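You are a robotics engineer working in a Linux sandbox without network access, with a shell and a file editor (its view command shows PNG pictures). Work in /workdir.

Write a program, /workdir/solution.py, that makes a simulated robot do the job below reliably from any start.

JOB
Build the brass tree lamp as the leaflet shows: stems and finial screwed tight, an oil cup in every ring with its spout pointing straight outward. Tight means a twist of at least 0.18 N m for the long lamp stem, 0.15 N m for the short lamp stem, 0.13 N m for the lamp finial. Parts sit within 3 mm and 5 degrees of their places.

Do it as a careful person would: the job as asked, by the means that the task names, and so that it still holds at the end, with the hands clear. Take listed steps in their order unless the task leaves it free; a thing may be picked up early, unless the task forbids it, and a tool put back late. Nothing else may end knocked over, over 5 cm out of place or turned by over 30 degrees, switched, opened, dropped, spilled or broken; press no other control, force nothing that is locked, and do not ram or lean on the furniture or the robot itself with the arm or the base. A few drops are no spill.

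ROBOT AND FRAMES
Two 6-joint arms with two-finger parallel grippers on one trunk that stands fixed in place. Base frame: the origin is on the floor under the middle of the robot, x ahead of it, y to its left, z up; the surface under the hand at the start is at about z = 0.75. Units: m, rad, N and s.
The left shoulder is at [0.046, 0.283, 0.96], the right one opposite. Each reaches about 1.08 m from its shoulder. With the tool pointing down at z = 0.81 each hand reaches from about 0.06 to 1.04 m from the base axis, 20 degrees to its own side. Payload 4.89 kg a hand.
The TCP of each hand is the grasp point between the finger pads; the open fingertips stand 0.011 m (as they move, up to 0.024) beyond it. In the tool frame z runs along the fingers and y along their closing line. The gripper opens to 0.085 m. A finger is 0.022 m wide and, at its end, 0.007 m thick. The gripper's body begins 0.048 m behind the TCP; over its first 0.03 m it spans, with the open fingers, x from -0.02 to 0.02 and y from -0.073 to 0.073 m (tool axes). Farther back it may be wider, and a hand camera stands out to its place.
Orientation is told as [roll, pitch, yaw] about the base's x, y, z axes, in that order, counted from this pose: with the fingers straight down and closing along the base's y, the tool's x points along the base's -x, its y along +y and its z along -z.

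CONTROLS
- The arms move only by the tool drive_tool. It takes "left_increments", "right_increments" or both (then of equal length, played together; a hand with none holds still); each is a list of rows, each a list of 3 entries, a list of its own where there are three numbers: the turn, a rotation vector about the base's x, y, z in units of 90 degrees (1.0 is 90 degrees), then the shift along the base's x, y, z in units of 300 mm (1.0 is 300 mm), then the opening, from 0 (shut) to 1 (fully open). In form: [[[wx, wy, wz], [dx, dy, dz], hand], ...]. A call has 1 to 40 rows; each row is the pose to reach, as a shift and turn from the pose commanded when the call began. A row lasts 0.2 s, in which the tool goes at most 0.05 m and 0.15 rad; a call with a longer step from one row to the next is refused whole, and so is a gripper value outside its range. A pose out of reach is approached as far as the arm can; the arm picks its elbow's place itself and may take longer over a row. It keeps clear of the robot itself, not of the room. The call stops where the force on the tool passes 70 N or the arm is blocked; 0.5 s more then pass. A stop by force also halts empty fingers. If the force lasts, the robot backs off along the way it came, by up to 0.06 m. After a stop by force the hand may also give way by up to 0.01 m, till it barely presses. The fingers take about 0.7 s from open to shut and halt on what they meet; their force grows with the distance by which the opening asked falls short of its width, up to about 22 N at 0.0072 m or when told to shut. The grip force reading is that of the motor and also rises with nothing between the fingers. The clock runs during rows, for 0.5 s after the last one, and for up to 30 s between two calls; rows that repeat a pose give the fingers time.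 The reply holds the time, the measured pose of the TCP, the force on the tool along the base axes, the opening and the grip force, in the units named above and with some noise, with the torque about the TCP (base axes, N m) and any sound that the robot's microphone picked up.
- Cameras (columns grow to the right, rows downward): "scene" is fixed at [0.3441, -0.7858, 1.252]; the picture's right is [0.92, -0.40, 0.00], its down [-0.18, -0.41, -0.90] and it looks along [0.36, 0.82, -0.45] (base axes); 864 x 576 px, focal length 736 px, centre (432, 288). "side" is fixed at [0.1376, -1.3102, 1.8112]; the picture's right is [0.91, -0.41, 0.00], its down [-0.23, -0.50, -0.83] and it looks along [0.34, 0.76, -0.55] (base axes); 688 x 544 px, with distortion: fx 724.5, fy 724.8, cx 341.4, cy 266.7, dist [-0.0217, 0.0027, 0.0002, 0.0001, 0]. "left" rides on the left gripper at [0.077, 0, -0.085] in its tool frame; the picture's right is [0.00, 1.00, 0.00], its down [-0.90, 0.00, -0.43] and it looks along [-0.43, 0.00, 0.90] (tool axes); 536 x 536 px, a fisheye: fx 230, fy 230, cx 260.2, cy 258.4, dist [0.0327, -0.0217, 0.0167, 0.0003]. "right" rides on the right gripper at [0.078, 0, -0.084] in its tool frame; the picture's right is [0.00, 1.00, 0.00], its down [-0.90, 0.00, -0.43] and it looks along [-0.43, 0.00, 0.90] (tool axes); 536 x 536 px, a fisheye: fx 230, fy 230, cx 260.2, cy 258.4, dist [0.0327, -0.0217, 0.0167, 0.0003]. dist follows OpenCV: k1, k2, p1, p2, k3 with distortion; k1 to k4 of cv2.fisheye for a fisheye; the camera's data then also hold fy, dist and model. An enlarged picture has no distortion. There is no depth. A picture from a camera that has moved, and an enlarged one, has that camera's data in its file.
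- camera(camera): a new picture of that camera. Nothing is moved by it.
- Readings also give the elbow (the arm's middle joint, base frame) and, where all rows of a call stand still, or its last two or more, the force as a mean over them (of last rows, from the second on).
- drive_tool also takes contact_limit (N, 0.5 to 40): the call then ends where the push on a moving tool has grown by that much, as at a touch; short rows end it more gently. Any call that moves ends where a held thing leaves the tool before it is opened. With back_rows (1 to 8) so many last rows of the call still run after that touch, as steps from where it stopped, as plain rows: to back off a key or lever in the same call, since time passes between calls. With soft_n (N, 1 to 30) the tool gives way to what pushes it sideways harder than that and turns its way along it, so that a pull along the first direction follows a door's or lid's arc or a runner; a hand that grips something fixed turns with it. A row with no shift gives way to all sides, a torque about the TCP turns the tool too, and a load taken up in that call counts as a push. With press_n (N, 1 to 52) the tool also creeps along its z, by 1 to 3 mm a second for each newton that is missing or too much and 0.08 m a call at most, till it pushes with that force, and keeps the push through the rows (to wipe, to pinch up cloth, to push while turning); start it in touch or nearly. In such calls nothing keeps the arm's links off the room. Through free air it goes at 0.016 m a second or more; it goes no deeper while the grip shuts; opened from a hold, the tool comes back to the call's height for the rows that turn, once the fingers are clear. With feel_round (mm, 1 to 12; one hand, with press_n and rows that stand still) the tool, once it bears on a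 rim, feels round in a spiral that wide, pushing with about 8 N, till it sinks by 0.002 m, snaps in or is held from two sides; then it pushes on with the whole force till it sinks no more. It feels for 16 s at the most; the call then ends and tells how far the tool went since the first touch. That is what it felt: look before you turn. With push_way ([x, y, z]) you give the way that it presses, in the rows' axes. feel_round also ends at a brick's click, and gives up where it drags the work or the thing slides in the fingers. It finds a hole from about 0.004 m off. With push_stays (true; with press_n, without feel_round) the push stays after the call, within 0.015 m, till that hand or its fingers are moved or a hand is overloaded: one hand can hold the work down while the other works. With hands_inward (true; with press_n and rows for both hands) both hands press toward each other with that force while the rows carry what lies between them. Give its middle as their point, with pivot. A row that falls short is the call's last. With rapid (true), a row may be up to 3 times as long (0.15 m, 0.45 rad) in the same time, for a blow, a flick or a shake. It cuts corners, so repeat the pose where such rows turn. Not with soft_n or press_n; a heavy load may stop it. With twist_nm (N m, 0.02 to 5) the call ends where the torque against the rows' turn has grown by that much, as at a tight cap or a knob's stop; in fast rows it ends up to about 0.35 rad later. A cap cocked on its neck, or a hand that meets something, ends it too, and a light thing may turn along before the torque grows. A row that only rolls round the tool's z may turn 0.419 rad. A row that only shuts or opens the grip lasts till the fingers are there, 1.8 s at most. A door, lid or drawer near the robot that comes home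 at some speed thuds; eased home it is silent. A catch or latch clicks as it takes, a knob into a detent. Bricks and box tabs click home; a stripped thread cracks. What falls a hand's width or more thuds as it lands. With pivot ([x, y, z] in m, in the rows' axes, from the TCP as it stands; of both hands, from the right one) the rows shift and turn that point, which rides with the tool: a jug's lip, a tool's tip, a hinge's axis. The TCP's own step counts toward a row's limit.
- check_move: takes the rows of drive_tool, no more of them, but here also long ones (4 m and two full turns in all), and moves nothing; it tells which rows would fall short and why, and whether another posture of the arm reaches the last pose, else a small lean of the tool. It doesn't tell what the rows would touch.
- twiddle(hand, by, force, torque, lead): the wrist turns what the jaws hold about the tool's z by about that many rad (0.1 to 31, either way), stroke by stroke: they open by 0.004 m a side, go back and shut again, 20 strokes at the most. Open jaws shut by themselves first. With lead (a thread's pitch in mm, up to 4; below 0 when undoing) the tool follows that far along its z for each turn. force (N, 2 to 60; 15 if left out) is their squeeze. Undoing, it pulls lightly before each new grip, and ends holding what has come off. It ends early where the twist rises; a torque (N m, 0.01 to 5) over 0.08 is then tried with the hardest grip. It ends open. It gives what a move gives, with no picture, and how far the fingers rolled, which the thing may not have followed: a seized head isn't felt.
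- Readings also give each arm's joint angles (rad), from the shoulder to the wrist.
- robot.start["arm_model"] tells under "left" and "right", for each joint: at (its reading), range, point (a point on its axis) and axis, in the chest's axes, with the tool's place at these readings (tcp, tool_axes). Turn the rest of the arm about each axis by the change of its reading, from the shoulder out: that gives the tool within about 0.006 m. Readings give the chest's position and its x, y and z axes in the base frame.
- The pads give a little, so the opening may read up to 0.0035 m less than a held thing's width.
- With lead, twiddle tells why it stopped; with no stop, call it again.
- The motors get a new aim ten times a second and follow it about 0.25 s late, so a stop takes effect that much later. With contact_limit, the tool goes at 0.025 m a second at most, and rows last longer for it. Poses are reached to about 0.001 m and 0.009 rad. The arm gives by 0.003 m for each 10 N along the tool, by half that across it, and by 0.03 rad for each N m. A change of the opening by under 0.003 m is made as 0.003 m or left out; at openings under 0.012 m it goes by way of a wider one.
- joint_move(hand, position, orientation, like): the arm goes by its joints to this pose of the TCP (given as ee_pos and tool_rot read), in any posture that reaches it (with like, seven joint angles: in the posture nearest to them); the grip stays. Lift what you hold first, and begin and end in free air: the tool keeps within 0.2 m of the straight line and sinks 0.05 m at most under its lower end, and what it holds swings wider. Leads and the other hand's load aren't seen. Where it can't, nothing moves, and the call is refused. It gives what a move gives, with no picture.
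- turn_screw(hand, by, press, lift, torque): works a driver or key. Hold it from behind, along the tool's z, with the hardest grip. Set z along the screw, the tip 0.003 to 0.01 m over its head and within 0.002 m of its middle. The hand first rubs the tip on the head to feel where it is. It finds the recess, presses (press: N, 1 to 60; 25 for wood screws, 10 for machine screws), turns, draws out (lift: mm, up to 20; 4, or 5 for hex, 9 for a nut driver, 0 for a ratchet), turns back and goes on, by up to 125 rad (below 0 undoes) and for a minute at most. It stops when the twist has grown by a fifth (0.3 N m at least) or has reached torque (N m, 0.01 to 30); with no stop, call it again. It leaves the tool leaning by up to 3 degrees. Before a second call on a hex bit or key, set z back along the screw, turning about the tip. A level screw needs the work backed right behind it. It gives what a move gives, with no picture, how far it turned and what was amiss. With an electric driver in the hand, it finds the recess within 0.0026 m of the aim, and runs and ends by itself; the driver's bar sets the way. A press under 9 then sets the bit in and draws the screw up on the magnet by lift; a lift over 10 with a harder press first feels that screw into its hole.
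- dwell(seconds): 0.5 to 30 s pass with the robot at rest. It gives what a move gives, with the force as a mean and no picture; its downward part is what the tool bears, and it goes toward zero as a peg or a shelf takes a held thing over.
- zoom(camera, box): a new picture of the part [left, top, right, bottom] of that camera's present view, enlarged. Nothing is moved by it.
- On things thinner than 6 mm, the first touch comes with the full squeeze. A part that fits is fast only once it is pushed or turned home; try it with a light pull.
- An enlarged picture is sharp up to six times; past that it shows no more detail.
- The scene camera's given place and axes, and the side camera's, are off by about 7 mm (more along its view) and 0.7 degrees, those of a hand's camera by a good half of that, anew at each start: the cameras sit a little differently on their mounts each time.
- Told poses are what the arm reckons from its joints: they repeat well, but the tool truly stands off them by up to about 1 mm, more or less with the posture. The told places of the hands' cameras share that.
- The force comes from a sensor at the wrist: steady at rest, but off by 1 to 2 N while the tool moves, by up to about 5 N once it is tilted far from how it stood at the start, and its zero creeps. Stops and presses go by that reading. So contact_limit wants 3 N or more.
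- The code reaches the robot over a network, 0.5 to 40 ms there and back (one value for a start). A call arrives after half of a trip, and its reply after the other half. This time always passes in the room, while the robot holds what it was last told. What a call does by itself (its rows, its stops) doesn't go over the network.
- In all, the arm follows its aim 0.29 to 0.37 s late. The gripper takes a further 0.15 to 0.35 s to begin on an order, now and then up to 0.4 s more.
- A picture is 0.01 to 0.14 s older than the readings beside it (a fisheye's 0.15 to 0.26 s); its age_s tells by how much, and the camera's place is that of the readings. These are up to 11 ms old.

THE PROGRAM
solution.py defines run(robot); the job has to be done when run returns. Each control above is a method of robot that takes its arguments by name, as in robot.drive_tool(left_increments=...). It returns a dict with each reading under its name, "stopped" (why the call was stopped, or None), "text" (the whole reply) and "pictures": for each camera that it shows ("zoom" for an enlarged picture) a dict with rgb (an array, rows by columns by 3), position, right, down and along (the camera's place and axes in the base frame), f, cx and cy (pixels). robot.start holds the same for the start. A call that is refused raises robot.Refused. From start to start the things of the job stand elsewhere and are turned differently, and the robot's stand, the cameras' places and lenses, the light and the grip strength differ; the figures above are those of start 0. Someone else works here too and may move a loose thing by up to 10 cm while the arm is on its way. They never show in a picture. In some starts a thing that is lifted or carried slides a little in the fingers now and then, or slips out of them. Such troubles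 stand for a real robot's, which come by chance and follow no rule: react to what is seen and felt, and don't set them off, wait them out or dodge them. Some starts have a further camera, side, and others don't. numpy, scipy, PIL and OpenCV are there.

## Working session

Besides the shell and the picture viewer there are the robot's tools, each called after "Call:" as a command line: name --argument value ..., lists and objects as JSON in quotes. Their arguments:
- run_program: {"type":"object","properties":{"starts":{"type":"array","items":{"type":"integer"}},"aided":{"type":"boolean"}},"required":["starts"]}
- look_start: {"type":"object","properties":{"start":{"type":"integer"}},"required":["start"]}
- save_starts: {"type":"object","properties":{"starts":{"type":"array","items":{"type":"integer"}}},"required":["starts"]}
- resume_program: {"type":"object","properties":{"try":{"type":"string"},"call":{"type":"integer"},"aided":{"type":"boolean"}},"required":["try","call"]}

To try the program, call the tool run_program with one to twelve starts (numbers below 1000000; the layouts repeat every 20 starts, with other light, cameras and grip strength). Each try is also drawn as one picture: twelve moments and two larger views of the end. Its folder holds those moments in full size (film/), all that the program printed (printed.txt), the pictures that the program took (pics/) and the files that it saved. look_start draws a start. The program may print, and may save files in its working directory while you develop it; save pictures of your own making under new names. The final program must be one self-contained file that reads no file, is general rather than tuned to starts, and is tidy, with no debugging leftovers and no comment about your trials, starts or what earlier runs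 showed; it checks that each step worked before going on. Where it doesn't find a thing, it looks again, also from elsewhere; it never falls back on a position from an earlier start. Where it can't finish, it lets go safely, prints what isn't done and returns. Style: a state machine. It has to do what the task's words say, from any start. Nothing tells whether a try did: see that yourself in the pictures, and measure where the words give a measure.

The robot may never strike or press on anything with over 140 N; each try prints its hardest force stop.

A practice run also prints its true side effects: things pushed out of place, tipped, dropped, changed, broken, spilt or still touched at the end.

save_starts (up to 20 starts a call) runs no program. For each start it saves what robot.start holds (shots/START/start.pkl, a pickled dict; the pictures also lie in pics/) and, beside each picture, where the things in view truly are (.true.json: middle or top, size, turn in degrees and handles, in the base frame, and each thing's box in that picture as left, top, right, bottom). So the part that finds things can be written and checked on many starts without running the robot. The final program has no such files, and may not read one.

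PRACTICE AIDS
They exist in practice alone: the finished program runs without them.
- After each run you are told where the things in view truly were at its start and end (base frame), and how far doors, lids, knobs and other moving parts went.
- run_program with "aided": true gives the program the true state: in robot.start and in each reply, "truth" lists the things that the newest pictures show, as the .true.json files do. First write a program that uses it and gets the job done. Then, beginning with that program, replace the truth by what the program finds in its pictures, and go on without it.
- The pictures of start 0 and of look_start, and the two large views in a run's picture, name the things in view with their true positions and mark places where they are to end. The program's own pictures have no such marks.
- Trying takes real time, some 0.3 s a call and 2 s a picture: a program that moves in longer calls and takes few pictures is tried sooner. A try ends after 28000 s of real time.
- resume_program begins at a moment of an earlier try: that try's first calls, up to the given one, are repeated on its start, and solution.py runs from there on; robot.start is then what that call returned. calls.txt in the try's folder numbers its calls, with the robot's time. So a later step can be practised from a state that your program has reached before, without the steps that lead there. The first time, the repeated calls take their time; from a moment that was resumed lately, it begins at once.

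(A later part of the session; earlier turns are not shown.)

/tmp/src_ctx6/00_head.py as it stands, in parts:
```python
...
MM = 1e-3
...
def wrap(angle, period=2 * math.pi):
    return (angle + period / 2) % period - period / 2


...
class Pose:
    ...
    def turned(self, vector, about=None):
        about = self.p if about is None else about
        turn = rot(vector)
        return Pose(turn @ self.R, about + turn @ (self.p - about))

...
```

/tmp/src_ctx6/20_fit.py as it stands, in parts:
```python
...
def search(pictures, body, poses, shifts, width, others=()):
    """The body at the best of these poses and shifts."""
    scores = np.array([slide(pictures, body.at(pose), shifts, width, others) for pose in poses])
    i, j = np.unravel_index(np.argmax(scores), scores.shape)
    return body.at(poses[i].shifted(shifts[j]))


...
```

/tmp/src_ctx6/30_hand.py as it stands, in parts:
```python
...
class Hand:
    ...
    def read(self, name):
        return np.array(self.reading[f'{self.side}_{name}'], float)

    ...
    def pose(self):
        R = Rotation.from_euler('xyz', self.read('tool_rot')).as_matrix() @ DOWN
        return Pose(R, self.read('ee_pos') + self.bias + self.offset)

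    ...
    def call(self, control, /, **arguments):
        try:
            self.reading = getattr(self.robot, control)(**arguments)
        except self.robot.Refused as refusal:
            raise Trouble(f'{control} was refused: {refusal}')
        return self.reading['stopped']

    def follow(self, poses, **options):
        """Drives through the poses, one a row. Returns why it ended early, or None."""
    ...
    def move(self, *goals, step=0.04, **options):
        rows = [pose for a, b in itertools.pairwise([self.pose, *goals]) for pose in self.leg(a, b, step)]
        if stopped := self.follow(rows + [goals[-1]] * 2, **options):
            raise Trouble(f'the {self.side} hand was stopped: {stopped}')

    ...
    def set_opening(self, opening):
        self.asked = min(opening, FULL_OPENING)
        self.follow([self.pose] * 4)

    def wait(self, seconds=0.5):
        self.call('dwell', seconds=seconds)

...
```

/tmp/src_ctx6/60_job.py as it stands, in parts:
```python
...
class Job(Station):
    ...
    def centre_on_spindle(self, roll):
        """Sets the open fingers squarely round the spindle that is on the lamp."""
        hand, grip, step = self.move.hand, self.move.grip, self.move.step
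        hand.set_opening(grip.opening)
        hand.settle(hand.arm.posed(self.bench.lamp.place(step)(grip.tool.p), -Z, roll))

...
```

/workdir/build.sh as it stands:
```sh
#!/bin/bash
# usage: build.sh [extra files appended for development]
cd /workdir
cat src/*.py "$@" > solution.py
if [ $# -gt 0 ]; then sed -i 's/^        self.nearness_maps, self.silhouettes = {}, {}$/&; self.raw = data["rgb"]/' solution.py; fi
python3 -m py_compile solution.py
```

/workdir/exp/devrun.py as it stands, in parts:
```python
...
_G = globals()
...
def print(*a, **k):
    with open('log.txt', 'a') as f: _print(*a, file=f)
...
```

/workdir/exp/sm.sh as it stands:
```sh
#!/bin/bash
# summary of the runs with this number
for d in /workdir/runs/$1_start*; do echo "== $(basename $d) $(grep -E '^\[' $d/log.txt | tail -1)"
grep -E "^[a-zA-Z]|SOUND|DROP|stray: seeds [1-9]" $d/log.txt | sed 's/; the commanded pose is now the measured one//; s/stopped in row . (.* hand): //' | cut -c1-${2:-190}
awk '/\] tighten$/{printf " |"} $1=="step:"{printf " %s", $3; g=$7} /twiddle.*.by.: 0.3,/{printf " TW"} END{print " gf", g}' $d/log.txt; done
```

```bash
cd /workdir && exp/sm.sh 030 230
```

```text
== 030_start3010 [703 t=2473 cpu=1095] finish
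approach: the oil cup is not where it was
lift: the right hand was stopped: the held thing left the tool
lift: the right hand was stopped: the held thing left the tool
    stray: seeds 327 views 4 ('oil cup', array([ 1.025, -0.243,  0.771]), 'tilt 56 agr 0.64 like 0.95') 3s
lift: the right hand was stopped: the held thing left the tool
choose: no way was found to bring the oil cup 1 of the large lamp tier
    stray: seeds 63 views 5 ('oil cup', array([0.863, 0.052, 0.848]), 'tilt 4 agr 0.67 like 0.88') 20s
choose: no way was found to bring the oil cup 1 of the large lamp tier
choose: no way was found to bring the oil cup 1 of the large lamp tier
Not done: the oil cup 1 of the large lamp tier is not in its place.
JUDGE [('lamp f', -90.0, 0, 0.81), ('large ', -30.0, 0, 0.842), ('medium', -90.0, 0, 0.928), ('small ', -89.0, 0, 0.996)]
JUDGE cups 12 6:1/0/0 6:1/0/0 6:137/-124/0 6:0/0/0 6:1/0/0 6:1/-1/0 4:1/0/0 4:1/0/0 4:2/1/0 4:1/0/0 3:1/1/0 3:1/0/0
 | TW | TW | TW gf 
== 030_start3031 [458 t=1582 cpu=192] finish
The lamp is built.
JUDGE [('lamp f', -90.0, 0, 0.81), ('large ', -30.0, 0, 0.842), ('medium', -90.0, 0, 0.928), ('small ', -91.0, 0, 0.996)]
JUDGE cups 12 6:1/0/0 6:1/0/0 6:1/0/0 6:0/0/0 6:1/0/0 6:1/0/0 4:1/0/0 4:1/0/0 4:2/0/0 4:1/0/0 3:0/0/0 3:1/0/0
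 | TW 0.30 | TW | TW 0.27 gf 26
== 030_start3052 [559 t=1782 cpu=202] finish
lift: the right hand was stopped: the held thing left the tool
carry: the right hand was stopped: the held thing left the tool
    stray: seeds 343 views 4 ('oil cup', array([ 0.791, -0.24 ,  0.774]), 'tilt 57 agr 0.68 like 0.94') 2s
The lamp is built.
JUDGE [('lamp f', -90.0, 0, 0.81), ('large ', -30.0, 0, 0.842), ('medium', -91.0, 0, 0.928), ('small ', -94.0, 0, 0.996)]
JUDGE cups 12 6:1/0/0 6:1/0/0 6:0/0/0 6:2/-1/0 6:1/0/0 6:1/-1/0 4:1/1/0 4:1/0/0 4:3/0/0 4:0/0/0 3:0/1/0 3:1/0/0
 | TW | TW | TW 0.24 0.26 gf 29
== 030_start3073 [535 t=1821 cpu=256] finish
approach: the oil cup is not where it was
    stray: seeds 272 views 4 ('lamp finial', array([0.667, 0.24 , 0.771]), 'tilt 90 agr 0.74 like 0.89') 2s
The lamp is built.
JUDGE [('lamp f', -165.0, 0, 0.81), ('large ', -31.0, 0, 0.842), ('medium', -91.0, 0, 0.928), ('small ', -91.0, 0, 0.996)]
JUDGE cups 12 6:0/0/0 6:1/0/0 6:2/0/0 6:2/0/0 6:1/1/0 6:1/0/0 4:0/0/0 4:1/0/0 4:1/0/0 4:0/0/0 3:1/0/0 3:1/0/0
 | TW | TW 0.26 | TW gf 22
== 030_start3095 [504 t=1619 cpu=178] finish
lift: the right hand was stopped: the held thing left the tool
lower: the right hand was stopped: the arm fell short
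The lamp is built.
JUDGE [('lamp f', -90.0, 0, 0.81), ('large ', -30.0, 0, 0.842), ('medium', -91.0, 0, 0.928), ('small ', -91.0, 0, 0.996)]
JUDGE cups 12 6:0/0/0 6:1/0/0 6:0/-1/0 6:1/0/0 6:1/-1/0 6:1/-1/0 4:1/0/0 4:1/0/0 4:1/0/0 4:1/0/0 3:1/1/0 3:0/1/0
 | TW | TW 0.24 | TW gf 21
== 030_start3118 [521 t=1737 cpu=198] finish
lift: the left hand was stopped: the held thing left the tool
lift: the right hand was stopped: the held thing left the tool
Not done: the small lamp tier is not in its place.
JUDGE [('lamp f', -80.0, 0, 0.81), ('large ', -30.0, 0, 0.842), ('medium', -92.0, 0, 0.928), ('small ', -97.0, 0, 0.996)]
JUDGE cups 12 6:2/0/0 6:1/0/0 6:0/0/0 6:1/-1/0 6:0/0/0 6:2/0/0 4:1/0/0 4:1/0/0 4:1/0/0 4:2/0/0 3:1/-1/0 3:2/-1/0
 | TW | TW | TW 0.21 0.25 0.27 gf 39
== 030_start3139 [504 t=1686 cpu=184] finish
grasp: the fingers did not close on the oil cup
approach: the oil cup is not where it was
The lamp is built.
JUDGE [('lamp f', -90.0, 0, 0.81), ('large ', -30.0, 0, 0.842), ('medium', -90.0, 0, 0.928), ('small ', -91.0, 0, 0.996)]
JUDGE cups 12 6:2/0/0 6:0/0/0 6:1/-1/0 6:2/0/0 6:1/0/0 6:1/0/0 4:1/0/0 4:1/0/0 4:0/-1/0 4:1/0/0 3:1/0/0 3:1/0/0
 | TW | TW | TW gf 
== 030_start3141 [494 t=1726 cpu=204] finish
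check: the oil cup 1 of the small lamp tier does not sit as it should
The lamp is built.
JUDGE [('lamp f', -90.0, 0, 0.81), ('large ', -30.0, 0, 0.842), ('medium', -90.0, 0, 0.928), ('small ', -90.0, 0, 0.996)]
JUDGE cups 12 6:2/-1/0 6:1/0/0 6:2/-1/0 6:2/0/0 6:2/0/0 6:2/-1/0 4:1/0/0 4:2/0/0 4:1/0/0 3:2/0/0 3:2/0/0 3:2/-1/0
 | TW | TW | TW gf 
```

```bash
cd /workdir && for r in 3118 3052; do echo "=========== $r"; awk '/approach . small lamp tier.*-> small/{p=1} p' runs/030_start$r/log.txt | cut -c1-210 | head -75; done
```

```text
=========== 3118
[372 t=1187 cpu=119] approach l small lamp tier [0.889 0.349 0.767] -> small lamp tier tilt 0->0 lean 0 w 30
    close: shift [1.13 0.31 0.  ] turn -0.1 agr 0.69 like 0.91
[375 t=1197 cpu=119] grasp
      felt False off goal [-0.27  0.36  0.74]
[377 t=1204 cpu=119] lift
[378 t=1206 cpu=119] carry
[379 t=1211 cpu=120] aim
    held: shift [ 0.6   0.1  -0.99] turn [-0.   0.2  0.3] agr 0.61->0.70 like 0.96
    lamp: shift [ 0.12 -0.53 -0.02] yaws [-0.3 44.3] agr [0.8  0.63 0.47 0.53 0.68]
[380 t=1211 cpu=121] lower
      felt False off goal [-0.1   0.22  1.36]
[384 t=1224 cpu=121] release
[386 t=1228 cpu=121] check
    lamp: shift [-0.16  0.33 -0.39] yaws [-0.4 44.2 -0.6] agr [0.85 0.65 0.66 0.57 0.83 0.76]
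[387 t=1228 cpu=123] choose
[387 t=1228 cpu=124] approach r lamp finial [ 0.938 -0.252  0.772] -> [ 0.676 -0.312  0.759] tilt 92->0 lean 28 w 26
    close: shift [0.82 1.36 0.  ] turn 0.9 agr 0.53 like 0.92
[390 t=1241 cpu=124] grasp
      felt False off goal [-0.06 -0.33  0.58]
[392 t=1247 cpu=124] lift
[393 t=1250 cpu=124] carry
[394 t=1255 cpu=124] aim
    held: shift [-0.23  0.05  0.02] turn [0.  2.1 0.5] agr 0.46->0.73 like 0.95
[395 t=1255 cpu=124] lower
    #399 r 8 rows {'contact_limit': 4.0} -> stopped in row 8 (right hand): touch F[ 0.  -0.1  1.7] T[-0.14 -0.07 -0.01] op 25.6
      felt True off goal [ 0.47 -0.64  1.92]
[399 t=1262 cpu=124] release
[401 t=1267 cpu=124] choose
[401 t=1267 cpu=125] approach r lamp finial [ 0.676 -0.312  0.795] -> lamp finial tilt 0->0 lean 0 w 26
    close: shift [-0.01 -0.03  0.  ] turn -0.2 agr 0.74 like 0.94
[403 t=1272 cpu=125] grasp
      felt False off goal [ 0.56 -0.16 -0.11]
[405 t=1278 cpu=125] lift
[406 t=1280 cpu=125] carry
[407 t=1286 cpu=125] aim
    held: shift [-0.12  0.08  0.09] turn [-0.4 -0.5  0. ] agr 0.52->0.58 like 0.98
    lamp: shift [ 0.07 -0.51 -0.05] yaws [-0.1 44.5 -0.5] agr [0.82 0.69 0.53 0.48 0.82 0.68]
[408 t=1286 cpu=126] lower
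    #412 r 18 rows {'contact_limit': 4.0} -> stopped in row 13 (right hand): touch F[ 0.5 -0.4  0.2] T[ 0.02 -0.03  0.01] op 25.6
      felt True off goal [ 0.19 -0.2   6.7 ]
[412 t=1295 cpu=126] screw
    #413 twiddle {'hand': 'right', 'by': 31, 'force': 10, 'lead': 1.0, 'torque': 0.08} -> None | fingers rolled: 18.5 strokes: 7
    #418 twiddle {'hand': 'right', 'by': 17.099111843077516, 'force': 10, 'lead': 1.0, 'torque': 0.08} -> None | fingers rolled: 15.708 strokes: 6
    #423 twiddle {'hand': 'right', 'by': 1.3911118430775158, 'force': 10, 'lead': 1.0, 'torque': 0.08} -> None | fingers rolled: 1.396 strokes: 2
[427 t=1456 cpu=127] seat
    #435 r 20 rows {'twist_nm': 0.06} -> stopped in row 3 (right hand): the torque grew by the amount asked F[-0.9 -0.5  0.4] T[ 0.05 -0.22 -0.02] op 25.6
[435 t=1485 cpu=127] tighten
    #440 twiddle {'hand': 'right', 'by': 0.3, 'force': 60, 'lead': 1.0, 'torque': 0.22} -> None | fingers rolled: 0.297 strokes: 1
      wait: Tz 0.030 op 38.4 yaw -2.767
      step: Tz 0.21 op 26.0 gf 39
      step: Tz 0.25 op 26.0 gf 39
      step: Tz 0.27 op 26.0 gf 39
[448 t=1510 cpu=127] release
[450 t=1514 cpu=127] check
    lamp: shift [-0.17  0.32 -0.86] yaws [-0.6 43.4 -7. ] agr [0.79 0.58 0.61 0.56 0.59 0.65 0.54]
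    seated lamp finial off [ 0.18  0.26 -0.27] tilt 0.1 turn 0.0 agr 0.55
[455 t=1523 cpu=131] choose
[455 t=1523 cpu=131] approach r oil cup [ 0.771 -0.382  0.772] -> oil cup 1 of the small lamp tier tilt 0->0 lean 0 w 41
    close: shift [ 1.04 -0.36  0.  ] turn 0.2 agr 0.64 like 0.93
[458 t=1536 cpu=132] grasp
      felt False off goal [ 0.25 -0.07  0.23]
[460 t=1542 cpu=132] lift
[461 t=1545 cpu=132] carry
[462 t=1549 cpu=132] aim
    held: shift [0.4  0.21 3.89] turn [-0.1  1.  -0.5] agr 0.14->0.85 like 0.94
    lamp: shift [-0.04 -0.11  0.37] yaws [-0.3 43.4 -7.1] agr [0.7  0.74 0.68 0.58 0.32 0.73 0.56]
[463 t=1549 cpu=134] lower
    #467 r 14 rows {'contact_limit': 4.0} -> stopped in row 14 (right hand): touch F[-1.1 -0.5  0.7] T[ 0.07 -0.17  0.04] op 39.5
      felt True off goal [0.32 0.5  1.57]
[467 t=1559 cpu=134] release
[469 t=1563 cpu=134] check
    lamp: shift [-0.14 -0.01  0.19] yaws [-0.1 43.4 -7.1] agr [0.77 0.69 0.65 0.61 0.38 0.62 0.59]
    seated oil cup off [0.17 0.24 0.91] tilt 0.1 turn -0.3 agr 0.95
[470 t=1563 cpu=135] choose
[470 t=1563 cpu=136] approach r oil cup [ 0.624 -0.383  0.772] -> oil cup 2 of the small lamp tier tilt 0->0 lean 0 w 41
=========== 3052
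[385 t=1191 cpu=119] approach l small lamp tier [0.84  0.397 0.767] -> small lamp tier tilt 0->0 lean 0 w 30
    close: shift [-0.16 -0.21  0.  ] turn 0.0 agr 0.84 like 0.93
[387 t=1201 cpu=119] grasp
      felt False off goal [ 0.   -0.28 -0.33]
[389 t=1208 cpu=119] lift
[390 t=1210 cpu=119] carry
[391 t=1215 cpu=119] aim
    held: shift [ 0.16 -0.09 -0.13] turn [-0.  -0.1 -0. ] agr 0.79->0.82 like 0.94
    lamp: shift [ 0.01 -0.19 -0.32] yaws [-0.1 45. ] agr [0.84 0.8  0.64 0.63 0.76]
[392 t=1215 cpu=121] lower
    #396 l 30 rows {'contact_limit': 4.0} -> stopped in row 9 (left hand): touch F[-0.2 -0.4 -0.8] T[ 0.05 -0.03  0.  ] op 29.6
      felt True off goal [ 0.17 -0.23 26.98]
[397 t=1225 cpu=121] aim
    held: shift [ 0.   -0.01  0.03] turn [-0.  0. -0.] agr 0.80->0.79 like 0.96
    lamp: shift [ 0.14  0.05 -0.23] yaws [-0. 45.] agr [0.84 0.76 0.68 0.64 0.76]
[398 t=1225 cpu=123] lower
    #400 l 30 rows {'contact_limit': 4.0} -> stopped in row 9 (left hand): touch F[-0.9 -0.2 -1. ] T[ 0.02 -0.12 -0.01] op 29.6
      felt True off goal [ 0.69  0.34 27.66]
[401 t=1233 cpu=123] aim
    held: shift [ 0.   -0.02 -0.05] turn [ 0.   0.1 -0. ] agr 0.78->0.79 like 0.95
    lamp: shift [ 0.31  0.08 -0.06] yaws [-0.1 45. ] agr [0.84 0.81 0.68 0.68 0.78]
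[402 t=1233 cpu=124] lower
    #406 l 31 rows {'contact_limit': 4.0} -> stopped in row 30 (left hand): touch F[-0.4 -0.3  1.2] T[ 0.06 -0.05  0.  ] op 29.6
      felt True off goal [ 0.21 -0.12  2.68]
[406 t=1245 cpu=124] release
[408 t=1249 cpu=124] check
    lamp: shift [-0.25  0.09  0.74] yaws [-0.2 44.8  0.6] agr [0.84 0.72 0.63 0.6  0.81 0.8 ]
[409 t=1249 cpu=126] choose
[409 t=1249 cpu=127] approach r lamp finial [ 0.922 -0.212  0.772] -> [ 0.626 -0.216  0.759] tilt 92->0 lean 54 w 26
    close: shift [-0.29 -0.53  0.  ] turn 0.2 agr 0.70 like 0.95
[412 t=1262 cpu=128] grasp
      felt False off goal [-0.63 -0.37  0.4 ]
[414 t=1268 cpu=128] lift
[415 t=1271 cpu=128] carry
[416 t=1276 cpu=128] aim
    held: shift [ 0.24  0.06 -0.12] turn [-0.3 -0.8  0.8] agr 0.60->0.77 like 0.82
[417 t=1276 cpu=128] lower
      felt False off goal [-0.75  0.24  1.24]
[421 t=1284 cpu=128] release
[423 t=1288 cpu=128] choose
[423 t=1288 cpu=128] approach r lamp finial [ 0.626 -0.216  0.795] -> lamp finial tilt 0->0 lean 0 w 26
    close: shift [-0.8  -0.06  0.  ] turn -1.0 agr 0.74 like 0.92
[425 t=1292 cpu=128] grasp
      felt False off goal [ 0.15  0.   -0.05]
[427 t=1298 cpu=128] lift
[428 t=1300 cpu=128] carry
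[429 t=1305 cpu=129] aim
    held: shift [-0.16  0.02 -0.25] turn [-0.  -0.1  0. ] agr 0.63->0.64 like 0.96
    lamp: shift [-0.09 -0.07  0.21] yaws [-0.2 44.8  0.4] agr [0.79 0.78 0.62 0.5  0.73 0.69]
[430 t=1305 cpu=130] lower
    #434 r 18 rows {'contact_limit': 4.0} -> stopped in row 13 (right hand): touch F[-0.2  1.3 -0.2] T[-0.07 -0.02  0.04] op 25.1
      felt True off goal [-0.09  0.12  6.61]
[434 t=1315 cpu=130] screw
    #435 twiddle {'hand': 'right', 'by': 31, 'force': 10, 'lead': 1.0, 'torque': 0.08} -> None | fingers rolled: 18.151 strokes: 7
    #440 twiddle {'hand': 'right', 'by': 17.448111843077516, 'force': 10, 'lead': 1.0, 'torque': 0.08} -> None | fingers rolled: 15.708 strokes: 6
    #445 twiddle {'hand': 'right', 'by': 1.740111843077516, 'force': 10, 'lead': 1.0, 'torque': 0.08} -> None | fingers rolled: 1.745 strokes: 2
[449 t=1476 cpu=130] seat
    #455 r 20 rows {'twist_nm': 0.06} -> stopped in row 5 (right hand): the torque grew by the amount asked F[0.2 1.  0.3] T[-0.12  0.05 -0.02] op 25.1
[455 t=1502 cpu=130] tighten
    #458 twiddle {'hand': 'right', 'by': 0.3, 'force': 60, 'lead': 1.0, 'torque': 0.22} -> None | fingers rolled: 0.297 strokes: 1
      wait: Tz 0.030 op 38.8 yaw -2.660
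      step: Tz 0.24 op 25.1 gf 29
      step: Tz 0.26 op 25.1 gf 29
[466 t=1524 cpu=130] release
[468 t=1529 cpu=130] check
    lamp: shift [-0.02  0.25 -0.33] yaws [-0.3 44.7 -3.7] agr [0.78 0.62 0.7  0.54 0.65 0.64 0.56]
    seated lamp finial off [-0.15  0.28 -0.3 ] tilt 0.1 turn -0.0 agr 0.59
[473 t=1538 cpu=135] choose
[473 t=1538 cpu=135] approach r oil cup [ 0.721 -0.335  0.771] -> oil cup 1 of the small lamp tier tilt 0->0 lean 0 w 41
    close: shift [0.93 0.29 0.  ] turn -1.8 agr 0.65 like 0.92
[476 t=1551 cpu=135] grasp
      felt False off goal [0.23 0.4  0.08]
[478 t=1557 cpu=135] lift
[479 t=1560 cpu=135] carry
[480 t=1564 cpu=136] aim
```

```bash
cd /workdir && cat > exp/tq.py <<'E'
import re,glob,sys,numpy as np
for f in sorted(glob.glob(sys.argv[1] if len(sys.argv)>1 else 'runs/0[23][0-9]*/log.txt')):
    L=open(f).read().splitlines()
    last=None; cur=None; name=None; out=[]
    for l in L:
        m=re.search(r'approach . (.*?) \[',l)
        if m: name=m[1]
        m=re.search(r'lamp: shift \[(.*?)\] yaws \[(.*?)\]',l)
        if m:
            y=np.array([float(x) for x in m[2].split()])
            if cur is not None and cur['done']:
                d=(y-cur['before']).round(1) if len(y)==len(cur['before']) else None
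                out.append(f"{cur['name'][:5]}{'f' if 'fin' in cur['name'] else ' '} {' '.join(cur['ev'])} => {d}"); cur=None
            last=y
        if l.endswith('] screw'): cur=dict(name=name,before=last,ev=[],done=False)
        if cur is not None:
            if 'twist_nm' in l:
                m=re.search(r'(\d+) rows.*row (\d+)',l); cur['ev'].append('seat')
            m=re.search(r"twiddle.*'by': 0.3.*'torque': ([\d.]+)\} -> (.*?) \| fingers rolled: ([\d.]+) strokes: (\d+)",l)
            if m: cur['ev'].append(f"TW({float(m[1]):.2f},{'ok' if 'asked' in m[2] else m[2][:20]},{m[3]},{m[4]})")
            m=re.search(r'wait: Tz (\S+)',l)
            if m: cur['ev'].append('z'+m[1][:-1])
            m=re.search(r'step: Tz (\S+) op \S+ gf (\d+)',l)
            if m: cur['ev'].append(m[1]); cur['gf']=m[2]
            if l.endswith('] release'): cur['done']=True; cur['ev'].append('gf'+cur['gf'] if 'gf' in cur else '')
    if out: print(f[5:-8]); print('\n'.join('    '+o for o in out))
E
python3 exp/tq.py 'runs/0[23][3-9,0]*/log.txt' | cut -c1-170 | tail -150
```

```text
023_start14
    long   seat z-0.01 0.23 0.40 gf35 => [-0.1]
    short  seat z-0.02 0.11 0.19 0.19 0.07 0.22 gf35 => [-0.1 -0.6]
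    lamp f seat z-0.01 0.10 0.14 0.19 0.20 0.15 0.16 0.11 0.26 gf35 => [-0.2 -0.9 -0.9]
023_start15
    long   seat z0.01 0.25 0.17 0.12 0.28 gf25 => [-0.2]
    short  seat z0.01 0.13 0.21 0.24 0.21 0.10 0.27 gf25 => [-0.2 -0.9]
    lamp f seat z0.01 0.12 0.15 0.18 0.27 gf25 => [-0.3 -0.7 -1.3]
023_start16
    long   seat z-0.01 0.19 0.29 gf34 => [-0.1]
    short  seat z0.00 0.14 0.21 0.26 gf34 => [-0.1 -0.6]
    lamp f seat z-0.03 0.05 0.10 0.12 0.18 0.20 gf34 => [-0.1 -0.4  0.9]
023_start17
    long   seat z-0.02 0.12 0.10 0.27 gf24 => [-0.2]
    short  seat z-0.01 0.14 0.22 gf25 => [ 0.  -0.3]
    lamp f seat z-0.01 0.09 0.09 0.14 0.13 0.08 0.19 0.21 gf24 => [-0.2 -0.9 -0.7]
023_start19
    long   seat z0.01 0.25 0.37 gf43 => [-0.5]
    short  seat z-0.01 0.09 0.17 0.26 gf43 => [-0.1 -0.4]
    lamp f seat z-0.02 0.09 0.10 0.14 0.17 0.22 gf43 => [-0.6 -0.9 -1.8]
023_start6
    long   seat z0.02 0.03 0.03 0.05 0.05 0.05 0.03 0.05 0.19 0.26 TW(0.26,ok,0.0,2) gf34 => [-0.1]
    short  seat z0.01 0.14 0.22 0.25 gf34 => [-0.2 -0.5]
    lamp f seat z0.01 0.10 0.14 0.14 0.17 0.19 0.09 0.21 0.32 gf34 => [-0.3 -0.7 -0.6]
024_start0
    long   seat TW(0.27,ok,0.0,2)  => [0.]
    short  seat TW(0.24,ok,0.0,2)  => [0. 0.]
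    lamp f seat TW(0.22,ok,0.0,2)  => [0.  0.  0.1]
024_start13
    long   seat TW(0.27,ok,0.0,2)  => [-0.4]
    short  seat TW(0.24,ok,0.0,2)  => [0. 0.]
    lamp f seat TW(0.22,ok,0.0,2)  => [0.1 0.  0.1]
024_start2
    long   seat TW(0.27,ok,0.0,2)  => [-0.8]
    short  seat TW(0.24,ok,0.0,2)  => [-0.2  0. ]
    lamp f seat TW(0.22,None,0.297,1) z0.00 0.25 gf42 => [-0.1 -0.1 -0.8]
024_start8
    long   seat TW(0.27,ok,0.0,2)  => [-0.1]
    short  seat TW(0.24,ok,0.0,2)  => [0.  0.1]
027_start3
    long   z-0.02  => [0.2]
    long   seat TW(0.27,ok,0.0,2)  => [0.]
    short  seat TW(0.24,None,0.297,1) z0.02 0.30 gf26 => [-0.  -0.7]
    lamp f z-0.02  => [0.  0.3 0.3]
    lamp f seat TW(0.22,None,0.297,1) z-0.03 0.17 0.21 gf26 => [-0.1  0.  -1.1]
028_start2094
    long   seat TW(0.27,ok,0.017,2)  => [0.]
    short  seat TW(0.24,ok,0.017,2)  => [0. 0.]
    lamp f seat TW(0.22,ok,0.0,2)  => [-0.1  0.1 -0.2]
028_start2136
    long   seat TW(0.27,None,0.297,1) z-0.01 0.23 0.18 0.13 0.11 0.35 gf22 => [-0.1]
    short  seat TW(0.24,ok,0.0,2)  => [-0.  0.]
    lamp f seat TW(0.22,ok,0.0,2)  => [-0.3 -0.3 -1.3]
028_start2157
    long   seat TW(0.27,ok,0.0,2)  => [-0.1]
    short  seat TW(0.24,ok,0.157,2)  => [-0.1 -0.2]
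    lamp f seat TW(0.22,ok,0.0,2)  => [-0.1 -0.1  1.3]
028_start2214
    long   seat TW(0.27,ok,0.0,2)  => [-0.1]
    short  seat TW(0.24,ok,0.0,2)  => [ 0.1 -0.1]
    lamp f seat TW(0.22,ok,0.0,2)  => [0.2 0.  0.4]
028_start2226
    long   seat TW(0.27,None,0.297,1) z-0.02 0.17 0.13 0.05 0.19 0.33 gf20 => [-0.2]
    short  seat TW(0.24,None,0.297,1) z-0.02 0.21 0.17 0.12 0.10 0.12 0.26 gf20 => [-0.1 -1.1]
    lamp f seat TW(0.22,None,0.297,1) z-0.01 0.16 0.22 gf20 => [ 0.  -0.5 -1.1]
029_start2073
    long   seat TW(0.27,ok,0.087,2)  => [-0.1]
    short  seat TW(0.24,ok,0.0,2)  => [-0.1 -0.2]
    lamp f seat TW(0.22,ok,0.017,2)  => [ 0.   0.  -0.6]
030_start3010
    long   seat TW(0.27,ok,0.0,2)  => [-0.]
    short  seat TW(0.24,ok,0.017,2)  => [-0.1  0.2]
    lamp f seat TW(0.22,ok,0.017,2)  => [-0.2  0.1  1.4]
030_start3031
    long   seat TW(0.27,None,0.297,1) z0.02 0.30 gf26 => [-0.1]
    short  seat TW(0.24,ok,0.157,2)  => [-0.1 -0.1]
    lamp f seat TW(0.22,None,0.297,1) z0.03 0.27 gf26 => [-0.1 -0.1 -1.7]
030_start3052
    long   seat TW(0.27,ok,0.017,2)  => [-0.3]
    short  seat TW(0.24,ok,0.157,2)  => [-0.1 -0.2]
    lamp f seat TW(0.22,None,0.297,1) z0.03 0.24 0.26 gf29 => [-0.1 -0.1 -4.1]
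030_start3073
    long   seat TW(0.27,ok,0.07,2)  => [-0.1]
    short  seat TW(0.24,None,0.297,1) z0.00 0.26 gf22 => [-0.1 -0.8]
    lamp f seat TW(0.22,ok,0.0,2)  => [0.  0.2 0. ]
030_start3095
    long   seat TW(0.27,ok,0.0,2)  => [-0.4]
    short  seat TW(0.24,None,0.297,1) z-0.02 0.24 gf21 => [ 0.1 -0.4]
    lamp f seat TW(0.22,ok,0.0,2)  => [0.2 0.1 0.1]
030_start3118
    long   seat TW(0.27,ok,0.017,2)  => [-0.1]
    short  seat TW(0.24,ok,0.017,2)  => [-0.1  0. ]
    lamp f seat TW(0.22,None,0.297,1) z0.03 0.21 0.25 0.27 gf39 => [-0.5 -1.1 -6.5]
030_start3139
    long   seat TW(0.27,ok,0.0,2)  => [0.]
    short  seat TW(0.24,ok,0.0,2)  => [ 0.1 -0.4]
    lamp f seat TW(0.22,ok,0.0,2)  => [0. 0. 0.]
030_start3141
    long   seat TW(0.27,ok,0.0,2)  => [0.]
    short  seat TW(0.24,ok,0.0,2)  => [-0.2  0.1]
    lamp f seat TW(0.22,ok,0.0,2)  => [-0.2  0.   0.1]
```

```bash
cd /workdir && grep -n -A2 -E "\] (seat|tighten)$" runs/030_start3118/log.txt | cut -c1-200; cat > exp/hook_probe.py <<'E'
def _probe(job, n=16, step=0.02):
    hand = job.move.hand
    job.centre_on_spindle(0)
    hand.wait(1.0)
    y0 = hand.pose.yaw
    hand.set_opening(0)
    hand.wait(1.0)
    for k in range(n):
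        hand.follow([hand.pose.turned(-Z * step)] * 3)
        hand.call('dwell', seconds=0.5)
        print('   probe turn %.3f Tz %.3f op %.1f' % (wrap(y0 - hand.pose.yaw), hand.read('torque')[2], hand.opening / MM), [(t['name'][:6], t['yaw']) for t in spy.last.get('truth') or [] if 'cup' not in t['name']])
    hand.set_opening(job.move.grip.opening)
_probe(job)
job.run = lambda s: None
E
cp exp/hook_probe.py exp/hook.py
```

```text
61:[122 t=406 cpu=56] seat
62-    #129 l 20 rows {'twist_nm': 0.06} -> stopped in row 4 (left hand): the torque grew by the amount asked F[ 0.   0.7 -0.2] T[ 0.11 -0.15 -0.05] op 27.2
63:[129 t=428 cpu=56] tighten
64-    #134 twiddle {'hand': 'left', 'by': 0.3, 'force': 60, 'lead': 1.5, 'torque': 0.27} -> the twist at the wrist rose to the torque asked for | fingers rolled: 0.017 strokes: 2 stopped: the twist a
65-[134 t=449 cpu=56] release
--
220:[291 t=952 cpu=99] seat
221-    #303 r 40 rows {'twist_nm': 0.06} -> stopped in row 33 (right hand): the torque grew by the amount asked F[-1.  -0.6 -0.7] T[ 0.08 -0.15 -0.05] op 27.2
222:[303 t=1004 cpu=100] tighten
223-    #308 twiddle {'hand': 'right', 'by': 0.3, 'force': 60, 'lead': 1.25, 'torque': 0.24} -> the twist at the wrist rose to the torque asked for | fingers rolled: 0.017 strokes: 2 stopped: the twis
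224-[308 t=1024 cpu=100] release
--
340:[427 t=1456 cpu=127] seat
341-    #435 r 20 rows {'twist_nm': 0.06} -> stopped in row 3 (right hand): the torque grew by the amount asked F[-0.9 -0.5  0.4] T[ 0.05 -0.22 -0.02] op 25.6
342:[435 t=1485 cpu=127] tighten
343-    #440 twiddle {'hand': 'right', 'by': 0.3, 'force': 60, 'lead': 1.0, 'torque': 0.22} -> None | fingers rolled: 0.297 strokes: 1
344-      wait: Tz 0.030 op 38.4 yaw -2.767
```

```bash
cd /workdir && echo /workdir/runs/030_start3118/snap/0134_release.pkl > exp/resume.txt && ls $(cat exp/resume.txt)
```

```text
/workdir/runs/030_start3118/snap/0134_release.pkl
```

Call:
resume_program --try "030_start3118" --call 134 --aided true

```text
start 3118: the program crashed; ended at 498 s after 40 calls; force stops 0; side effects: none; picture: runs/031_start3118/film.png
truly, at the start (base frame, m): lamp foot middle [0.71, -0.019, 0.81], turned -80.0 degrees; oil cup middle [0.625, -0.159, 0.772], turned -90.0 degrees; oil cup middle [0.625, -0.234, 0.772], turned -90.0 degrees; oil cup middle [0.625, -0.309, 0.772], turned -90.0 degrees; large lamp tier middle [0.699, 0.306, 0.767], turned 0.0 degrees; oil cup middle [0.699, -0.159, 0.772], turned -90.0 degrees; oil cup middle [0.699, -0.234, 0.772], turned -90.0 degrees; medium lamp tier middle [0.86, 0.165, 0.767], turned -70.0 degrees; oil cup middle [0.625, -0.384, 0.772], turned -90.0 degrees; oil cup middle [0.699, -0.309, 0.772], turned -90.0 degrees; oil cup middle [0.699, -0.384, 0.772], turned -90.0 degrees; oil cup middle [0.773, -0.159, 0.772], turned -90.0 degrees; small lamp tier middle [0.891, 0.348, 0.767], turned -75.0 degrees; oil cup middle [0.773, -0.234, 0.772], turned -90.0 degrees; oil cup middle [0.773, -0.309, 0.772], turned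 -90.0 degrees; oil cup middle [0.773, -0.384, 0.772], turned -90.0 degrees
truly, at the end (base frame, m): lamp foot middle [0.71, -0.019, 0.81], turned -80.0 degrees; oil cup middle [0.625, -0.159, 0.772], turned -90.0 degrees; oil cup middle [0.625, -0.234, 0.772], turned -90.0 degrees; oil cup middle [0.625, -0.309, 0.772], turned -90.0 degrees; large lamp tier middle [0.71, -0.018, 0.842], turned -31.0 degrees; oil cup middle [0.699, -0.159, 0.772], turned -90.0 degrees; oil cup middle [0.699, -0.234, 0.772], turned -90.0 degrees; medium lamp tier middle [0.86, 0.165, 0.767], turned -70.0 degrees; oil cup middle [0.625, -0.384, 0.772], turned -90.0 degrees; oil cup middle [0.699, -0.309, 0.772], turned -90.0 degrees; oil cup middle [0.699, -0.384, 0.772], turned -90.0 degrees; oil cup middle [0.773, -0.159, 0.772], turned -90.0 degrees; small lamp tier middle [0.891, 0.348, 0.767], turned -75.0 degrees; oil cup middle [0.773, -0.234, 0.772], turned -90.0 degrees; oil cup middle [0.773, -0.309, 0.772], turned -90.0 degrees; oil cup middle [0.773, -0.384, 0.772], turned -90.0 degrees
Traceback (most recent call last):
  File "solution.py", line 2356, in run
    _run(robot)
    ~~~~^^^^^^^
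  File "solution.py", line 2315, in run
    if not vars(job).keys() & set(_STATES): _dump((job, 'end', spy.n), 'snap/end.pkl')
                                            ~~~~~^^^^^^^^^^^^^^^^^^^^^^^^^^^^^^^^^^^^^
  File "solution.py", line 2222, in _dump
    with open(f, 'wb') as h: _P(h).dump(o)
                             ~~~~~~~~~~^^^
_pickle.PicklingError: Can't pickle <function <lambda> at 0x7fcf8ce17b00>: import of module '<run_path>' failed
```

```bash
cd /workdir && cat $(ls -d runs/* | tail -1)/log.txt | cut -c1-200
```

```text
      wait: Tz 0.000 op 42.4 yaw 2.723
      wait: Tz 0.000 op 27.9 yaw 2.723
   probe turn 0.011 Tz 0.250 op 27.9 [('lamp f', -80.0), ('large ', -30.0), ('medium', -70.0), ('small ', -75.0)]
   probe turn 0.028 Tz 0.280 op 27.9 [('lamp f', -80.0), ('large ', -30.0), ('medium', -70.0), ('small ', -75.0)]
   probe turn 0.047 Tz 0.260 op 27.9 [('lamp f', -80.0), ('large ', -30.0), ('medium', -70.0), ('small ', -75.0)]
   probe turn 0.069 Tz 0.300 op 27.9 [('lamp f', -80.0), ('large ', -30.0), ('medium', -70.0), ('small ', -75.0)]
   probe turn 0.089 Tz 0.300 op 27.9 [('lamp f', -80.0), ('large ', -30.0), ('medium', -70.0), ('small ', -75.0)]
   probe turn 0.108 Tz 0.250 op 27.9 [('lamp f', -80.0), ('large ', -30.0), ('medium', -70.0), ('small ', -75.0)]
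   probe turn 0.128 Tz 0.230 op 27.9 [('lamp f', -80.0), ('large ', -31.0), ('medium', -70.0), ('small ', -75.0)]
   probe turn 0.148 Tz 0.260 op 27.9 [('lamp f', -80.0), ('large ', -31.0), ('medium', -70.0), ('small ', -75.0)]
   probe turn 0.169 Tz 0.230 op 27.9 [('lamp f', -80.0), ('large ', -31.0), ('medium', -70.0), ('small ', -75.0)]
   probe turn 0.188 Tz 0.230 op 27.6 [('lamp f', -80.0), ('large ', -31.0), ('medium', -70.0), ('small ', -75.0)]
   probe turn 0.209 Tz 0.190 op 27.6 [('lamp f', -80.0), ('large ', -31.0), ('medium', -70.0), ('small ', -75.0)]
   probe turn 0.230 Tz 0.190 op 27.6 [('lamp f', -80.0), ('large ', -31.0), ('medium', -70.0), ('small ', -75.0)]
   probe turn 0.251 Tz 0.190 op 27.6 [('lamp f', -80.0), ('large ', -31.0), ('medium', -70.0), ('small ', -75.0)]
   probe turn 0.274 Tz 0.180 op 27.6 [('lamp f', -80.0), ('large ', -31.0), ('medium', -70.0), ('small ', -75.0)]
   probe turn 0.298 Tz 0.110 op 27.2 [('lamp f', -80.0), ('large ', -31.0), ('medium', -70.0), ('small ', -75.0)]
   probe turn 0.316 Tz 0.110 op 27.2 [('lamp f', -80.0), ('large ', -31.0), ('medium', -70.0), ('small ', -75.0)]
```

```bash
cd /workdir && sed -i "s/if not vars(job).keys() \& set(_STATES): _dump/if not vars(job).keys() \& set(_STATES + ['run']): _dump/" exp/devrun.py && ./build.sh exp/devrun.py && echo /workdir/runs/030_start3118/snap/0308_release.pkl > exp/resume.txt && ls $(cat exp/resume.txt) && sed -i 's/^_probe(job)/_probe(job, 12, 0.015)/' exp/hook.py
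```

```text
/workdir/runs/030_start3118/snap/0308_release.pkl
```

Call:
resume_program --try "030_start3118" --call 308 --aided true

```text
start 3118: the program ran to its end; ended at 1069 s after 35 calls; force stops 0; side effects: none; picture: runs/032_start3118/film.png
truly, at the start (base frame, m): lamp foot middle [0.71, -0.019, 0.81], turned -80.0 degrees; oil cup middle [0.625, -0.159, 0.772], turned -90.0 degrees; oil cup middle [0.625, -0.234, 0.772], turned -90.0 degrees; oil cup middle [0.625, -0.309, 0.772], turned -90.0 degrees; large lamp tier middle [0.699, 0.306, 0.767], turned 0.0 degrees; oil cup middle [0.699, -0.159, 0.772], turned -90.0 degrees; oil cup middle [0.699, -0.234, 0.772], turned -90.0 degrees; medium lamp tier middle [0.86, 0.165, 0.767], turned -70.0 degrees; oil cup middle [0.625, -0.384, 0.772], turned -90.0 degrees; oil cup middle [0.699, -0.309, 0.772], turned -90.0 degrees; oil cup middle [0.699, -0.384, 0.772], turned -90.0 degrees; oil cup middle [0.773, -0.159, 0.772], turned -90.0 degrees; small lamp tier middle [0.891, 0.348, 0.767], turned -75.0 degrees; oil cup middle [0.773, -0.234, 0.772], turned -90.0 degrees; oil cup middle [0.773, -0.309, 0.772], turned -90.0 degrees; oil cup middle [0.773, -0.384, 0.772], turned -90.0 degrees
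truly, at the end (base frame, m): lamp foot middle [0.71, -0.019, 0.81], turned -80.0 degrees; oil cup middle [0.664, 0.062, 0.85], turned 119.0 degrees; oil cup middle [0.691, -0.219, 0.772], turned -162.0 degrees; oil cup middle [0.625, -0.309, 0.772], turned -90.0 degrees; large lamp tier middle [0.71, -0.018, 0.842], turned -31.0 degrees; oil cup middle [0.802, -0.02, 0.85], turned 0.0 degrees; oil cup middle [0.617, -0.018, 0.85], turned 178.0 degrees; medium lamp tier middle [0.71, -0.019, 0.928], turned -94.0 degrees; oil cup middle [0.625, -0.384, 0.772], turned -90.0 degrees; oil cup middle [0.699, -0.309, 0.772], turned -90.0 degrees; oil cup middle [0.699, -0.384, 0.772], turned -90.0 degrees; oil cup middle [0.756, 0.06, 0.85], turned 59.0 degrees; small lamp tier middle [0.891, 0.348, 0.767], turned -75.0 degrees; oil cup middle [0.662, -0.097, 0.85], turned -120.0 degrees; oil cup middle [0.773, -0.309, 0.772], turned -90.0 degrees; oil cup middle [0.773, -0.384, 0.772], turned -90.0 degrees
```

```bash
cd /workdir && cat $(ls -d runs/* | tail -1)/log.txt | cut -c1-200
```

```text
      wait: Tz 0.030 op 41.2 yaw -2.758
      wait: Tz 0.010 op 27.9 yaw -2.758
   probe turn 0.014 Tz 0.110 op 27.9 [('lamp f', -80.0), ('large ', -30.0), ('medium', -90.0), ('small ', -75.0)]
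   probe turn 0.028 Tz 0.120 op 27.9 [('lamp f', -80.0), ('large ', -30.0), ('medium', -90.0), ('small ', -75.0)]
   probe turn 0.044 Tz 0.100 op 27.9 [('lamp f', -80.0), ('large ', -30.0), ('medium', -91.0), ('small ', -75.0)]
   probe turn 0.058 Tz 0.130 op 27.9 [('lamp f', -80.0), ('large ', -30.0), ('medium', -91.0), ('small ', -75.0)]
   probe turn 0.071 Tz 0.120 op 27.9 [('lamp f', -80.0), ('large ', -30.0), ('medium', -91.0), ('small ', -75.0)]
   probe turn 0.086 Tz 0.140 op 27.9 [('lamp f', -80.0), ('large ', -30.0), ('medium', -92.0), ('small ', -75.0)]
   probe turn 0.100 Tz 0.130 op 27.9 [('lamp f', -80.0), ('large ', -30.0), ('medium', -92.0), ('small ', -75.0)]
   probe turn 0.114 Tz 0.130 op 27.9 [('lamp f', -80.0), ('large ', -30.0), ('medium', -93.0), ('small ', -75.0)]
   probe turn 0.126 Tz 0.150 op 27.9 [('lamp f', -80.0), ('large ', -30.0), ('medium', -93.0), ('small ', -75.0)]
   probe turn 0.145 Tz 0.160 op 27.9 [('lamp f', -80.0), ('large ', -31.0), ('medium', -94.0), ('small ', -75.0)]
   probe turn 0.159 Tz 0.140 op 27.9 [('lamp f', -80.0), ('large ', -31.0), ('medium', -94.0), ('small ', -75.0)]
   probe turn 0.173 Tz 0.130 op 27.9 [('lamp f', -80.0), ('large ', -31.0), ('medium', -94.0), ('small ', -75.0)]
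JUDGE [('lamp f', -80.0, 0, 0.81), ('large ', -31.0, 0, 0.842), ('medium', -94.0, 0, 0.928), ('small ', -75.0, 0, 0.767)]
JUDGE cups 12 6:1/0/0 6:149/-41/0 6:228/31/0 6:1/1/0 6:1/-1/0 6:298/31/0 6:227/31/0 6:298/31/0 6:2/0/0 6:1/1/0 6:224/-29/0 6:295/-29/0
```

```bash
cd /workdir && cat > exp/hook.py <<'E'
def _tr(): return [(t['name'][:6], t['yaw']) for t in spy.last.get('truth') or [] if 'cup' not in t['name']]
def _probe(job):
    hand = job.move.hand
    job.centre_on_spindle(0)
    hand.wait(1.0)
    y0 = hand.pose.yaw
    hand.set_opening(0)
    hand.wait(1.0)
    for k in range(5):
        t0 = spy.t
        hand.follow([hand.pose.turned(-Z * 0.04)])
        print('   probe turn %.3f Tz %.3f op %.1f dt %.2f' % (wrap(y0 - hand.pose.yaw), hand.read('torque')[2], hand.opening / MM, spy.t - t0), _tr())
    for k in range(8):
        hand.call('dwell', seconds=0.5)
        print('   rest turn %.3f Tz %.3f t %.2f' % (wrap(y0 - hand.pose.yaw), hand.read('torque')[2], spy.t - t0), _tr())
    print(spy.last['text'])
    hand.set_opening(job.move.grip.opening)
_probe(job)
job.run = lambda s: None
_G['_judge'] = lambda spy: None
E
```

```text
(no output)
```

Call:
resume_program --try "030_start3118" --call 308 --aided true

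```text
start 3118: the program ran to its end; ended at 1054 s after 21 calls; force stops 0; side effects: none; picture: runs/033_start3118/film.png
truly, at the start (base frame, m): lamp foot middle [0.71, -0.019, 0.81], turned -80.0 degrees; oil cup middle [0.625, -0.159, 0.772], turned -90.0 degrees; oil cup middle [0.625, -0.234, 0.772], turned -90.0 degrees; oil cup middle [0.625, -0.309, 0.772], turned -90.0 degrees; large lamp tier middle [0.699, 0.306, 0.767], turned 0.0 degrees; oil cup middle [0.699, -0.159, 0.772], turned -90.0 degrees; oil cup middle [0.699, -0.234, 0.772], turned -90.0 degrees; medium lamp tier middle [0.86, 0.165, 0.767], turned -70.0 degrees; oil cup middle [0.625, -0.384, 0.772], turned -90.0 degrees; oil cup middle [0.699, -0.309, 0.772], turned -90.0 degrees; oil cup middle [0.699, -0.384, 0.772], turned -90.0 degrees; oil cup middle [0.773, -0.159, 0.772], turned -90.0 degrees; small lamp tier middle [0.891, 0.348, 0.767], turned -75.0 degrees; oil cup middle [0.773, -0.234, 0.772], turned -90.0 degrees; oil cup middle [0.773, -0.309, 0.772], turned -90.0 degrees; oil cup middle [0.773, -0.384, 0.772], turned -90.0 degrees
truly, at the end (base frame, m): lamp foot middle [0.71, -0.019, 0.81], turned -80.0 degrees; oil cup middle [0.664, 0.061, 0.85], turned 120.0 degrees; oil cup middle [0.691, -0.219, 0.772], turned -162.0 degrees; oil cup middle [0.625, -0.309, 0.772], turned -90.0 degrees; large lamp tier middle [0.71, -0.018, 0.842], turned -30.0 degrees; oil cup middle [0.802, -0.019, 0.85], turned 0.0 degrees; oil cup middle [0.617, -0.018, 0.85], turned 179.0 degrees; medium lamp tier middle [0.71, -0.019, 0.928], turned -93.0 degrees; oil cup middle [0.625, -0.384, 0.772], turned -90.0 degrees; oil cup middle [0.699, -0.309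, 0.772], turned -90.0 degrees; oil cup middle [0.699, -0.384, 0.772], turned -90.0 degrees; oil cup middle [0.756, 0.061, 0.85], turned 60.0 degrees; small lamp tier middle [0.891, 0.348, 0.767], turned -75.0 degrees; oil cup middle [0.663, -0.097, 0.85], turned -119.0 degrees; oil cup middle [0.773, -0.309, 0.772], turned -90.0 degrees; oil cup middle [0.773, -0.384, 0.772], turned -90.0 degrees
```

```bash
cd /workdir && cat $(ls -d runs/* | tail -1)/log.txt | cut -c1-200
```

```text
      wait: Tz 0.030 op 41.2 yaw -2.758
      wait: Tz 0.010 op 27.9 yaw -2.758
   probe turn 0.030 Tz 0.280 op 27.9 dt 0.90 [('lamp f', -80.0), ('large ', -30.0), ('medium', -90.0), ('small ', -75.0)]
   probe turn 0.068 Tz 0.320 op 27.9 dt 0.80 [('lamp f', -80.0), ('large ', -30.0), ('medium', -91.0), ('small ', -75.0)]
   probe turn 0.106 Tz 0.340 op 27.9 dt 0.80 [('lamp f', -80.0), ('large ', -30.0), ('medium', -92.0), ('small ', -75.0)]
   probe turn 0.150 Tz 0.320 op 27.9 dt 0.80 [('lamp f', -80.0), ('large ', -30.0), ('medium', -92.0), ('small ', -75.0)]
   probe turn 0.188 Tz 0.280 op 27.9 dt 0.80 [('lamp f', -80.0), ('large ', -30.0), ('medium', -92.0), ('small ', -75.0)]
   rest turn 0.192 Tz 0.150 t 1.90 [('lamp f', -80.0), ('large ', -30.0), ('medium', -92.0), ('small ', -75.0)]
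   rest turn 0.194 Tz 0.110 t 2.90 [('lamp f', -80.0), ('large ', -30.0), ('medium', -93.0), ('small ', -75.0)]
   rest turn 0.194 Tz 0.090 t 3.90 [('lamp f', -80.0), ('large ', -30.0), ('medium', -93.0), ('small ', -75.0)]
   rest turn 0.194 Tz 0.080 t 5.00 [('lamp f', -80.0), ('large ', -30.0), ('medium', -93.0), ('small ', -75.0)]
   rest turn 0.195 Tz 0.070 t 6.00 [('lamp f', -80.0), ('large ', -30.0), ('medium', -93.0), ('small ', -75.0)]
   rest turn 0.195 Tz 0.070 t 7.10 [('lamp f', -80.0), ('large ', -30.0), ('medium', -93.0), ('small ', -75.0)]
   rest turn 0.195 Tz 0.050 t 8.10 [('lamp f', -80.0), ('large ', -30.0), ('medium', -93.0), ('small ', -75.0)]
   rest turn 0.195 Tz 0.050 t 9.10 [('lamp f', -80.0), ('large ', -30.0), ('medium', -93.0), ('small ', -75.0)]
t: 1052.0
left_ee_pos: [0.4507, 0.4485, 1.0798]
left_tool_rot: [0.007, 0.004, 0.004]
left_contact_force: [-0.8, 0.3, -0.3]
left_mean force: [-0.79, 0.33, -0.06]
left_torque: [-0.07, -0.12, 0.01]
left_opening: 0.0445
left_gripper_force: 0.1
left_joint angles: [-0.417, -0.288, 0.0, 1.976, 1.688, 1.578, -0.414]
left_elbow: [-0.0469, 0.3651, 1.3681]
right_ee_pos: [0.7092, -0.0184, 0.9968]
right_tool_rot: [0.002, 0.005, 0.189]
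right_contact_force: [-0.9, -0.2, -0.5]
right_mean force: [-0.72, -0.15, -0.46]
right_torque: [0.01, -0.15, 0.05]
right_opening: 0.0279
right_gripper_force: 39.0
right_joint angles: [0.377, 0.672, 0.0, 1.035, 1.702, 1.569, 0.188]
right_elbow: [0.3029, -0.3158, 1.2928]
chest position: [-0.0, 0.0002, 0.96]
chest axes: [[1.0, 0.0, 0.0], [0.0, 1.0, 0.0], [0.0, 0.0, 1.0]]
```

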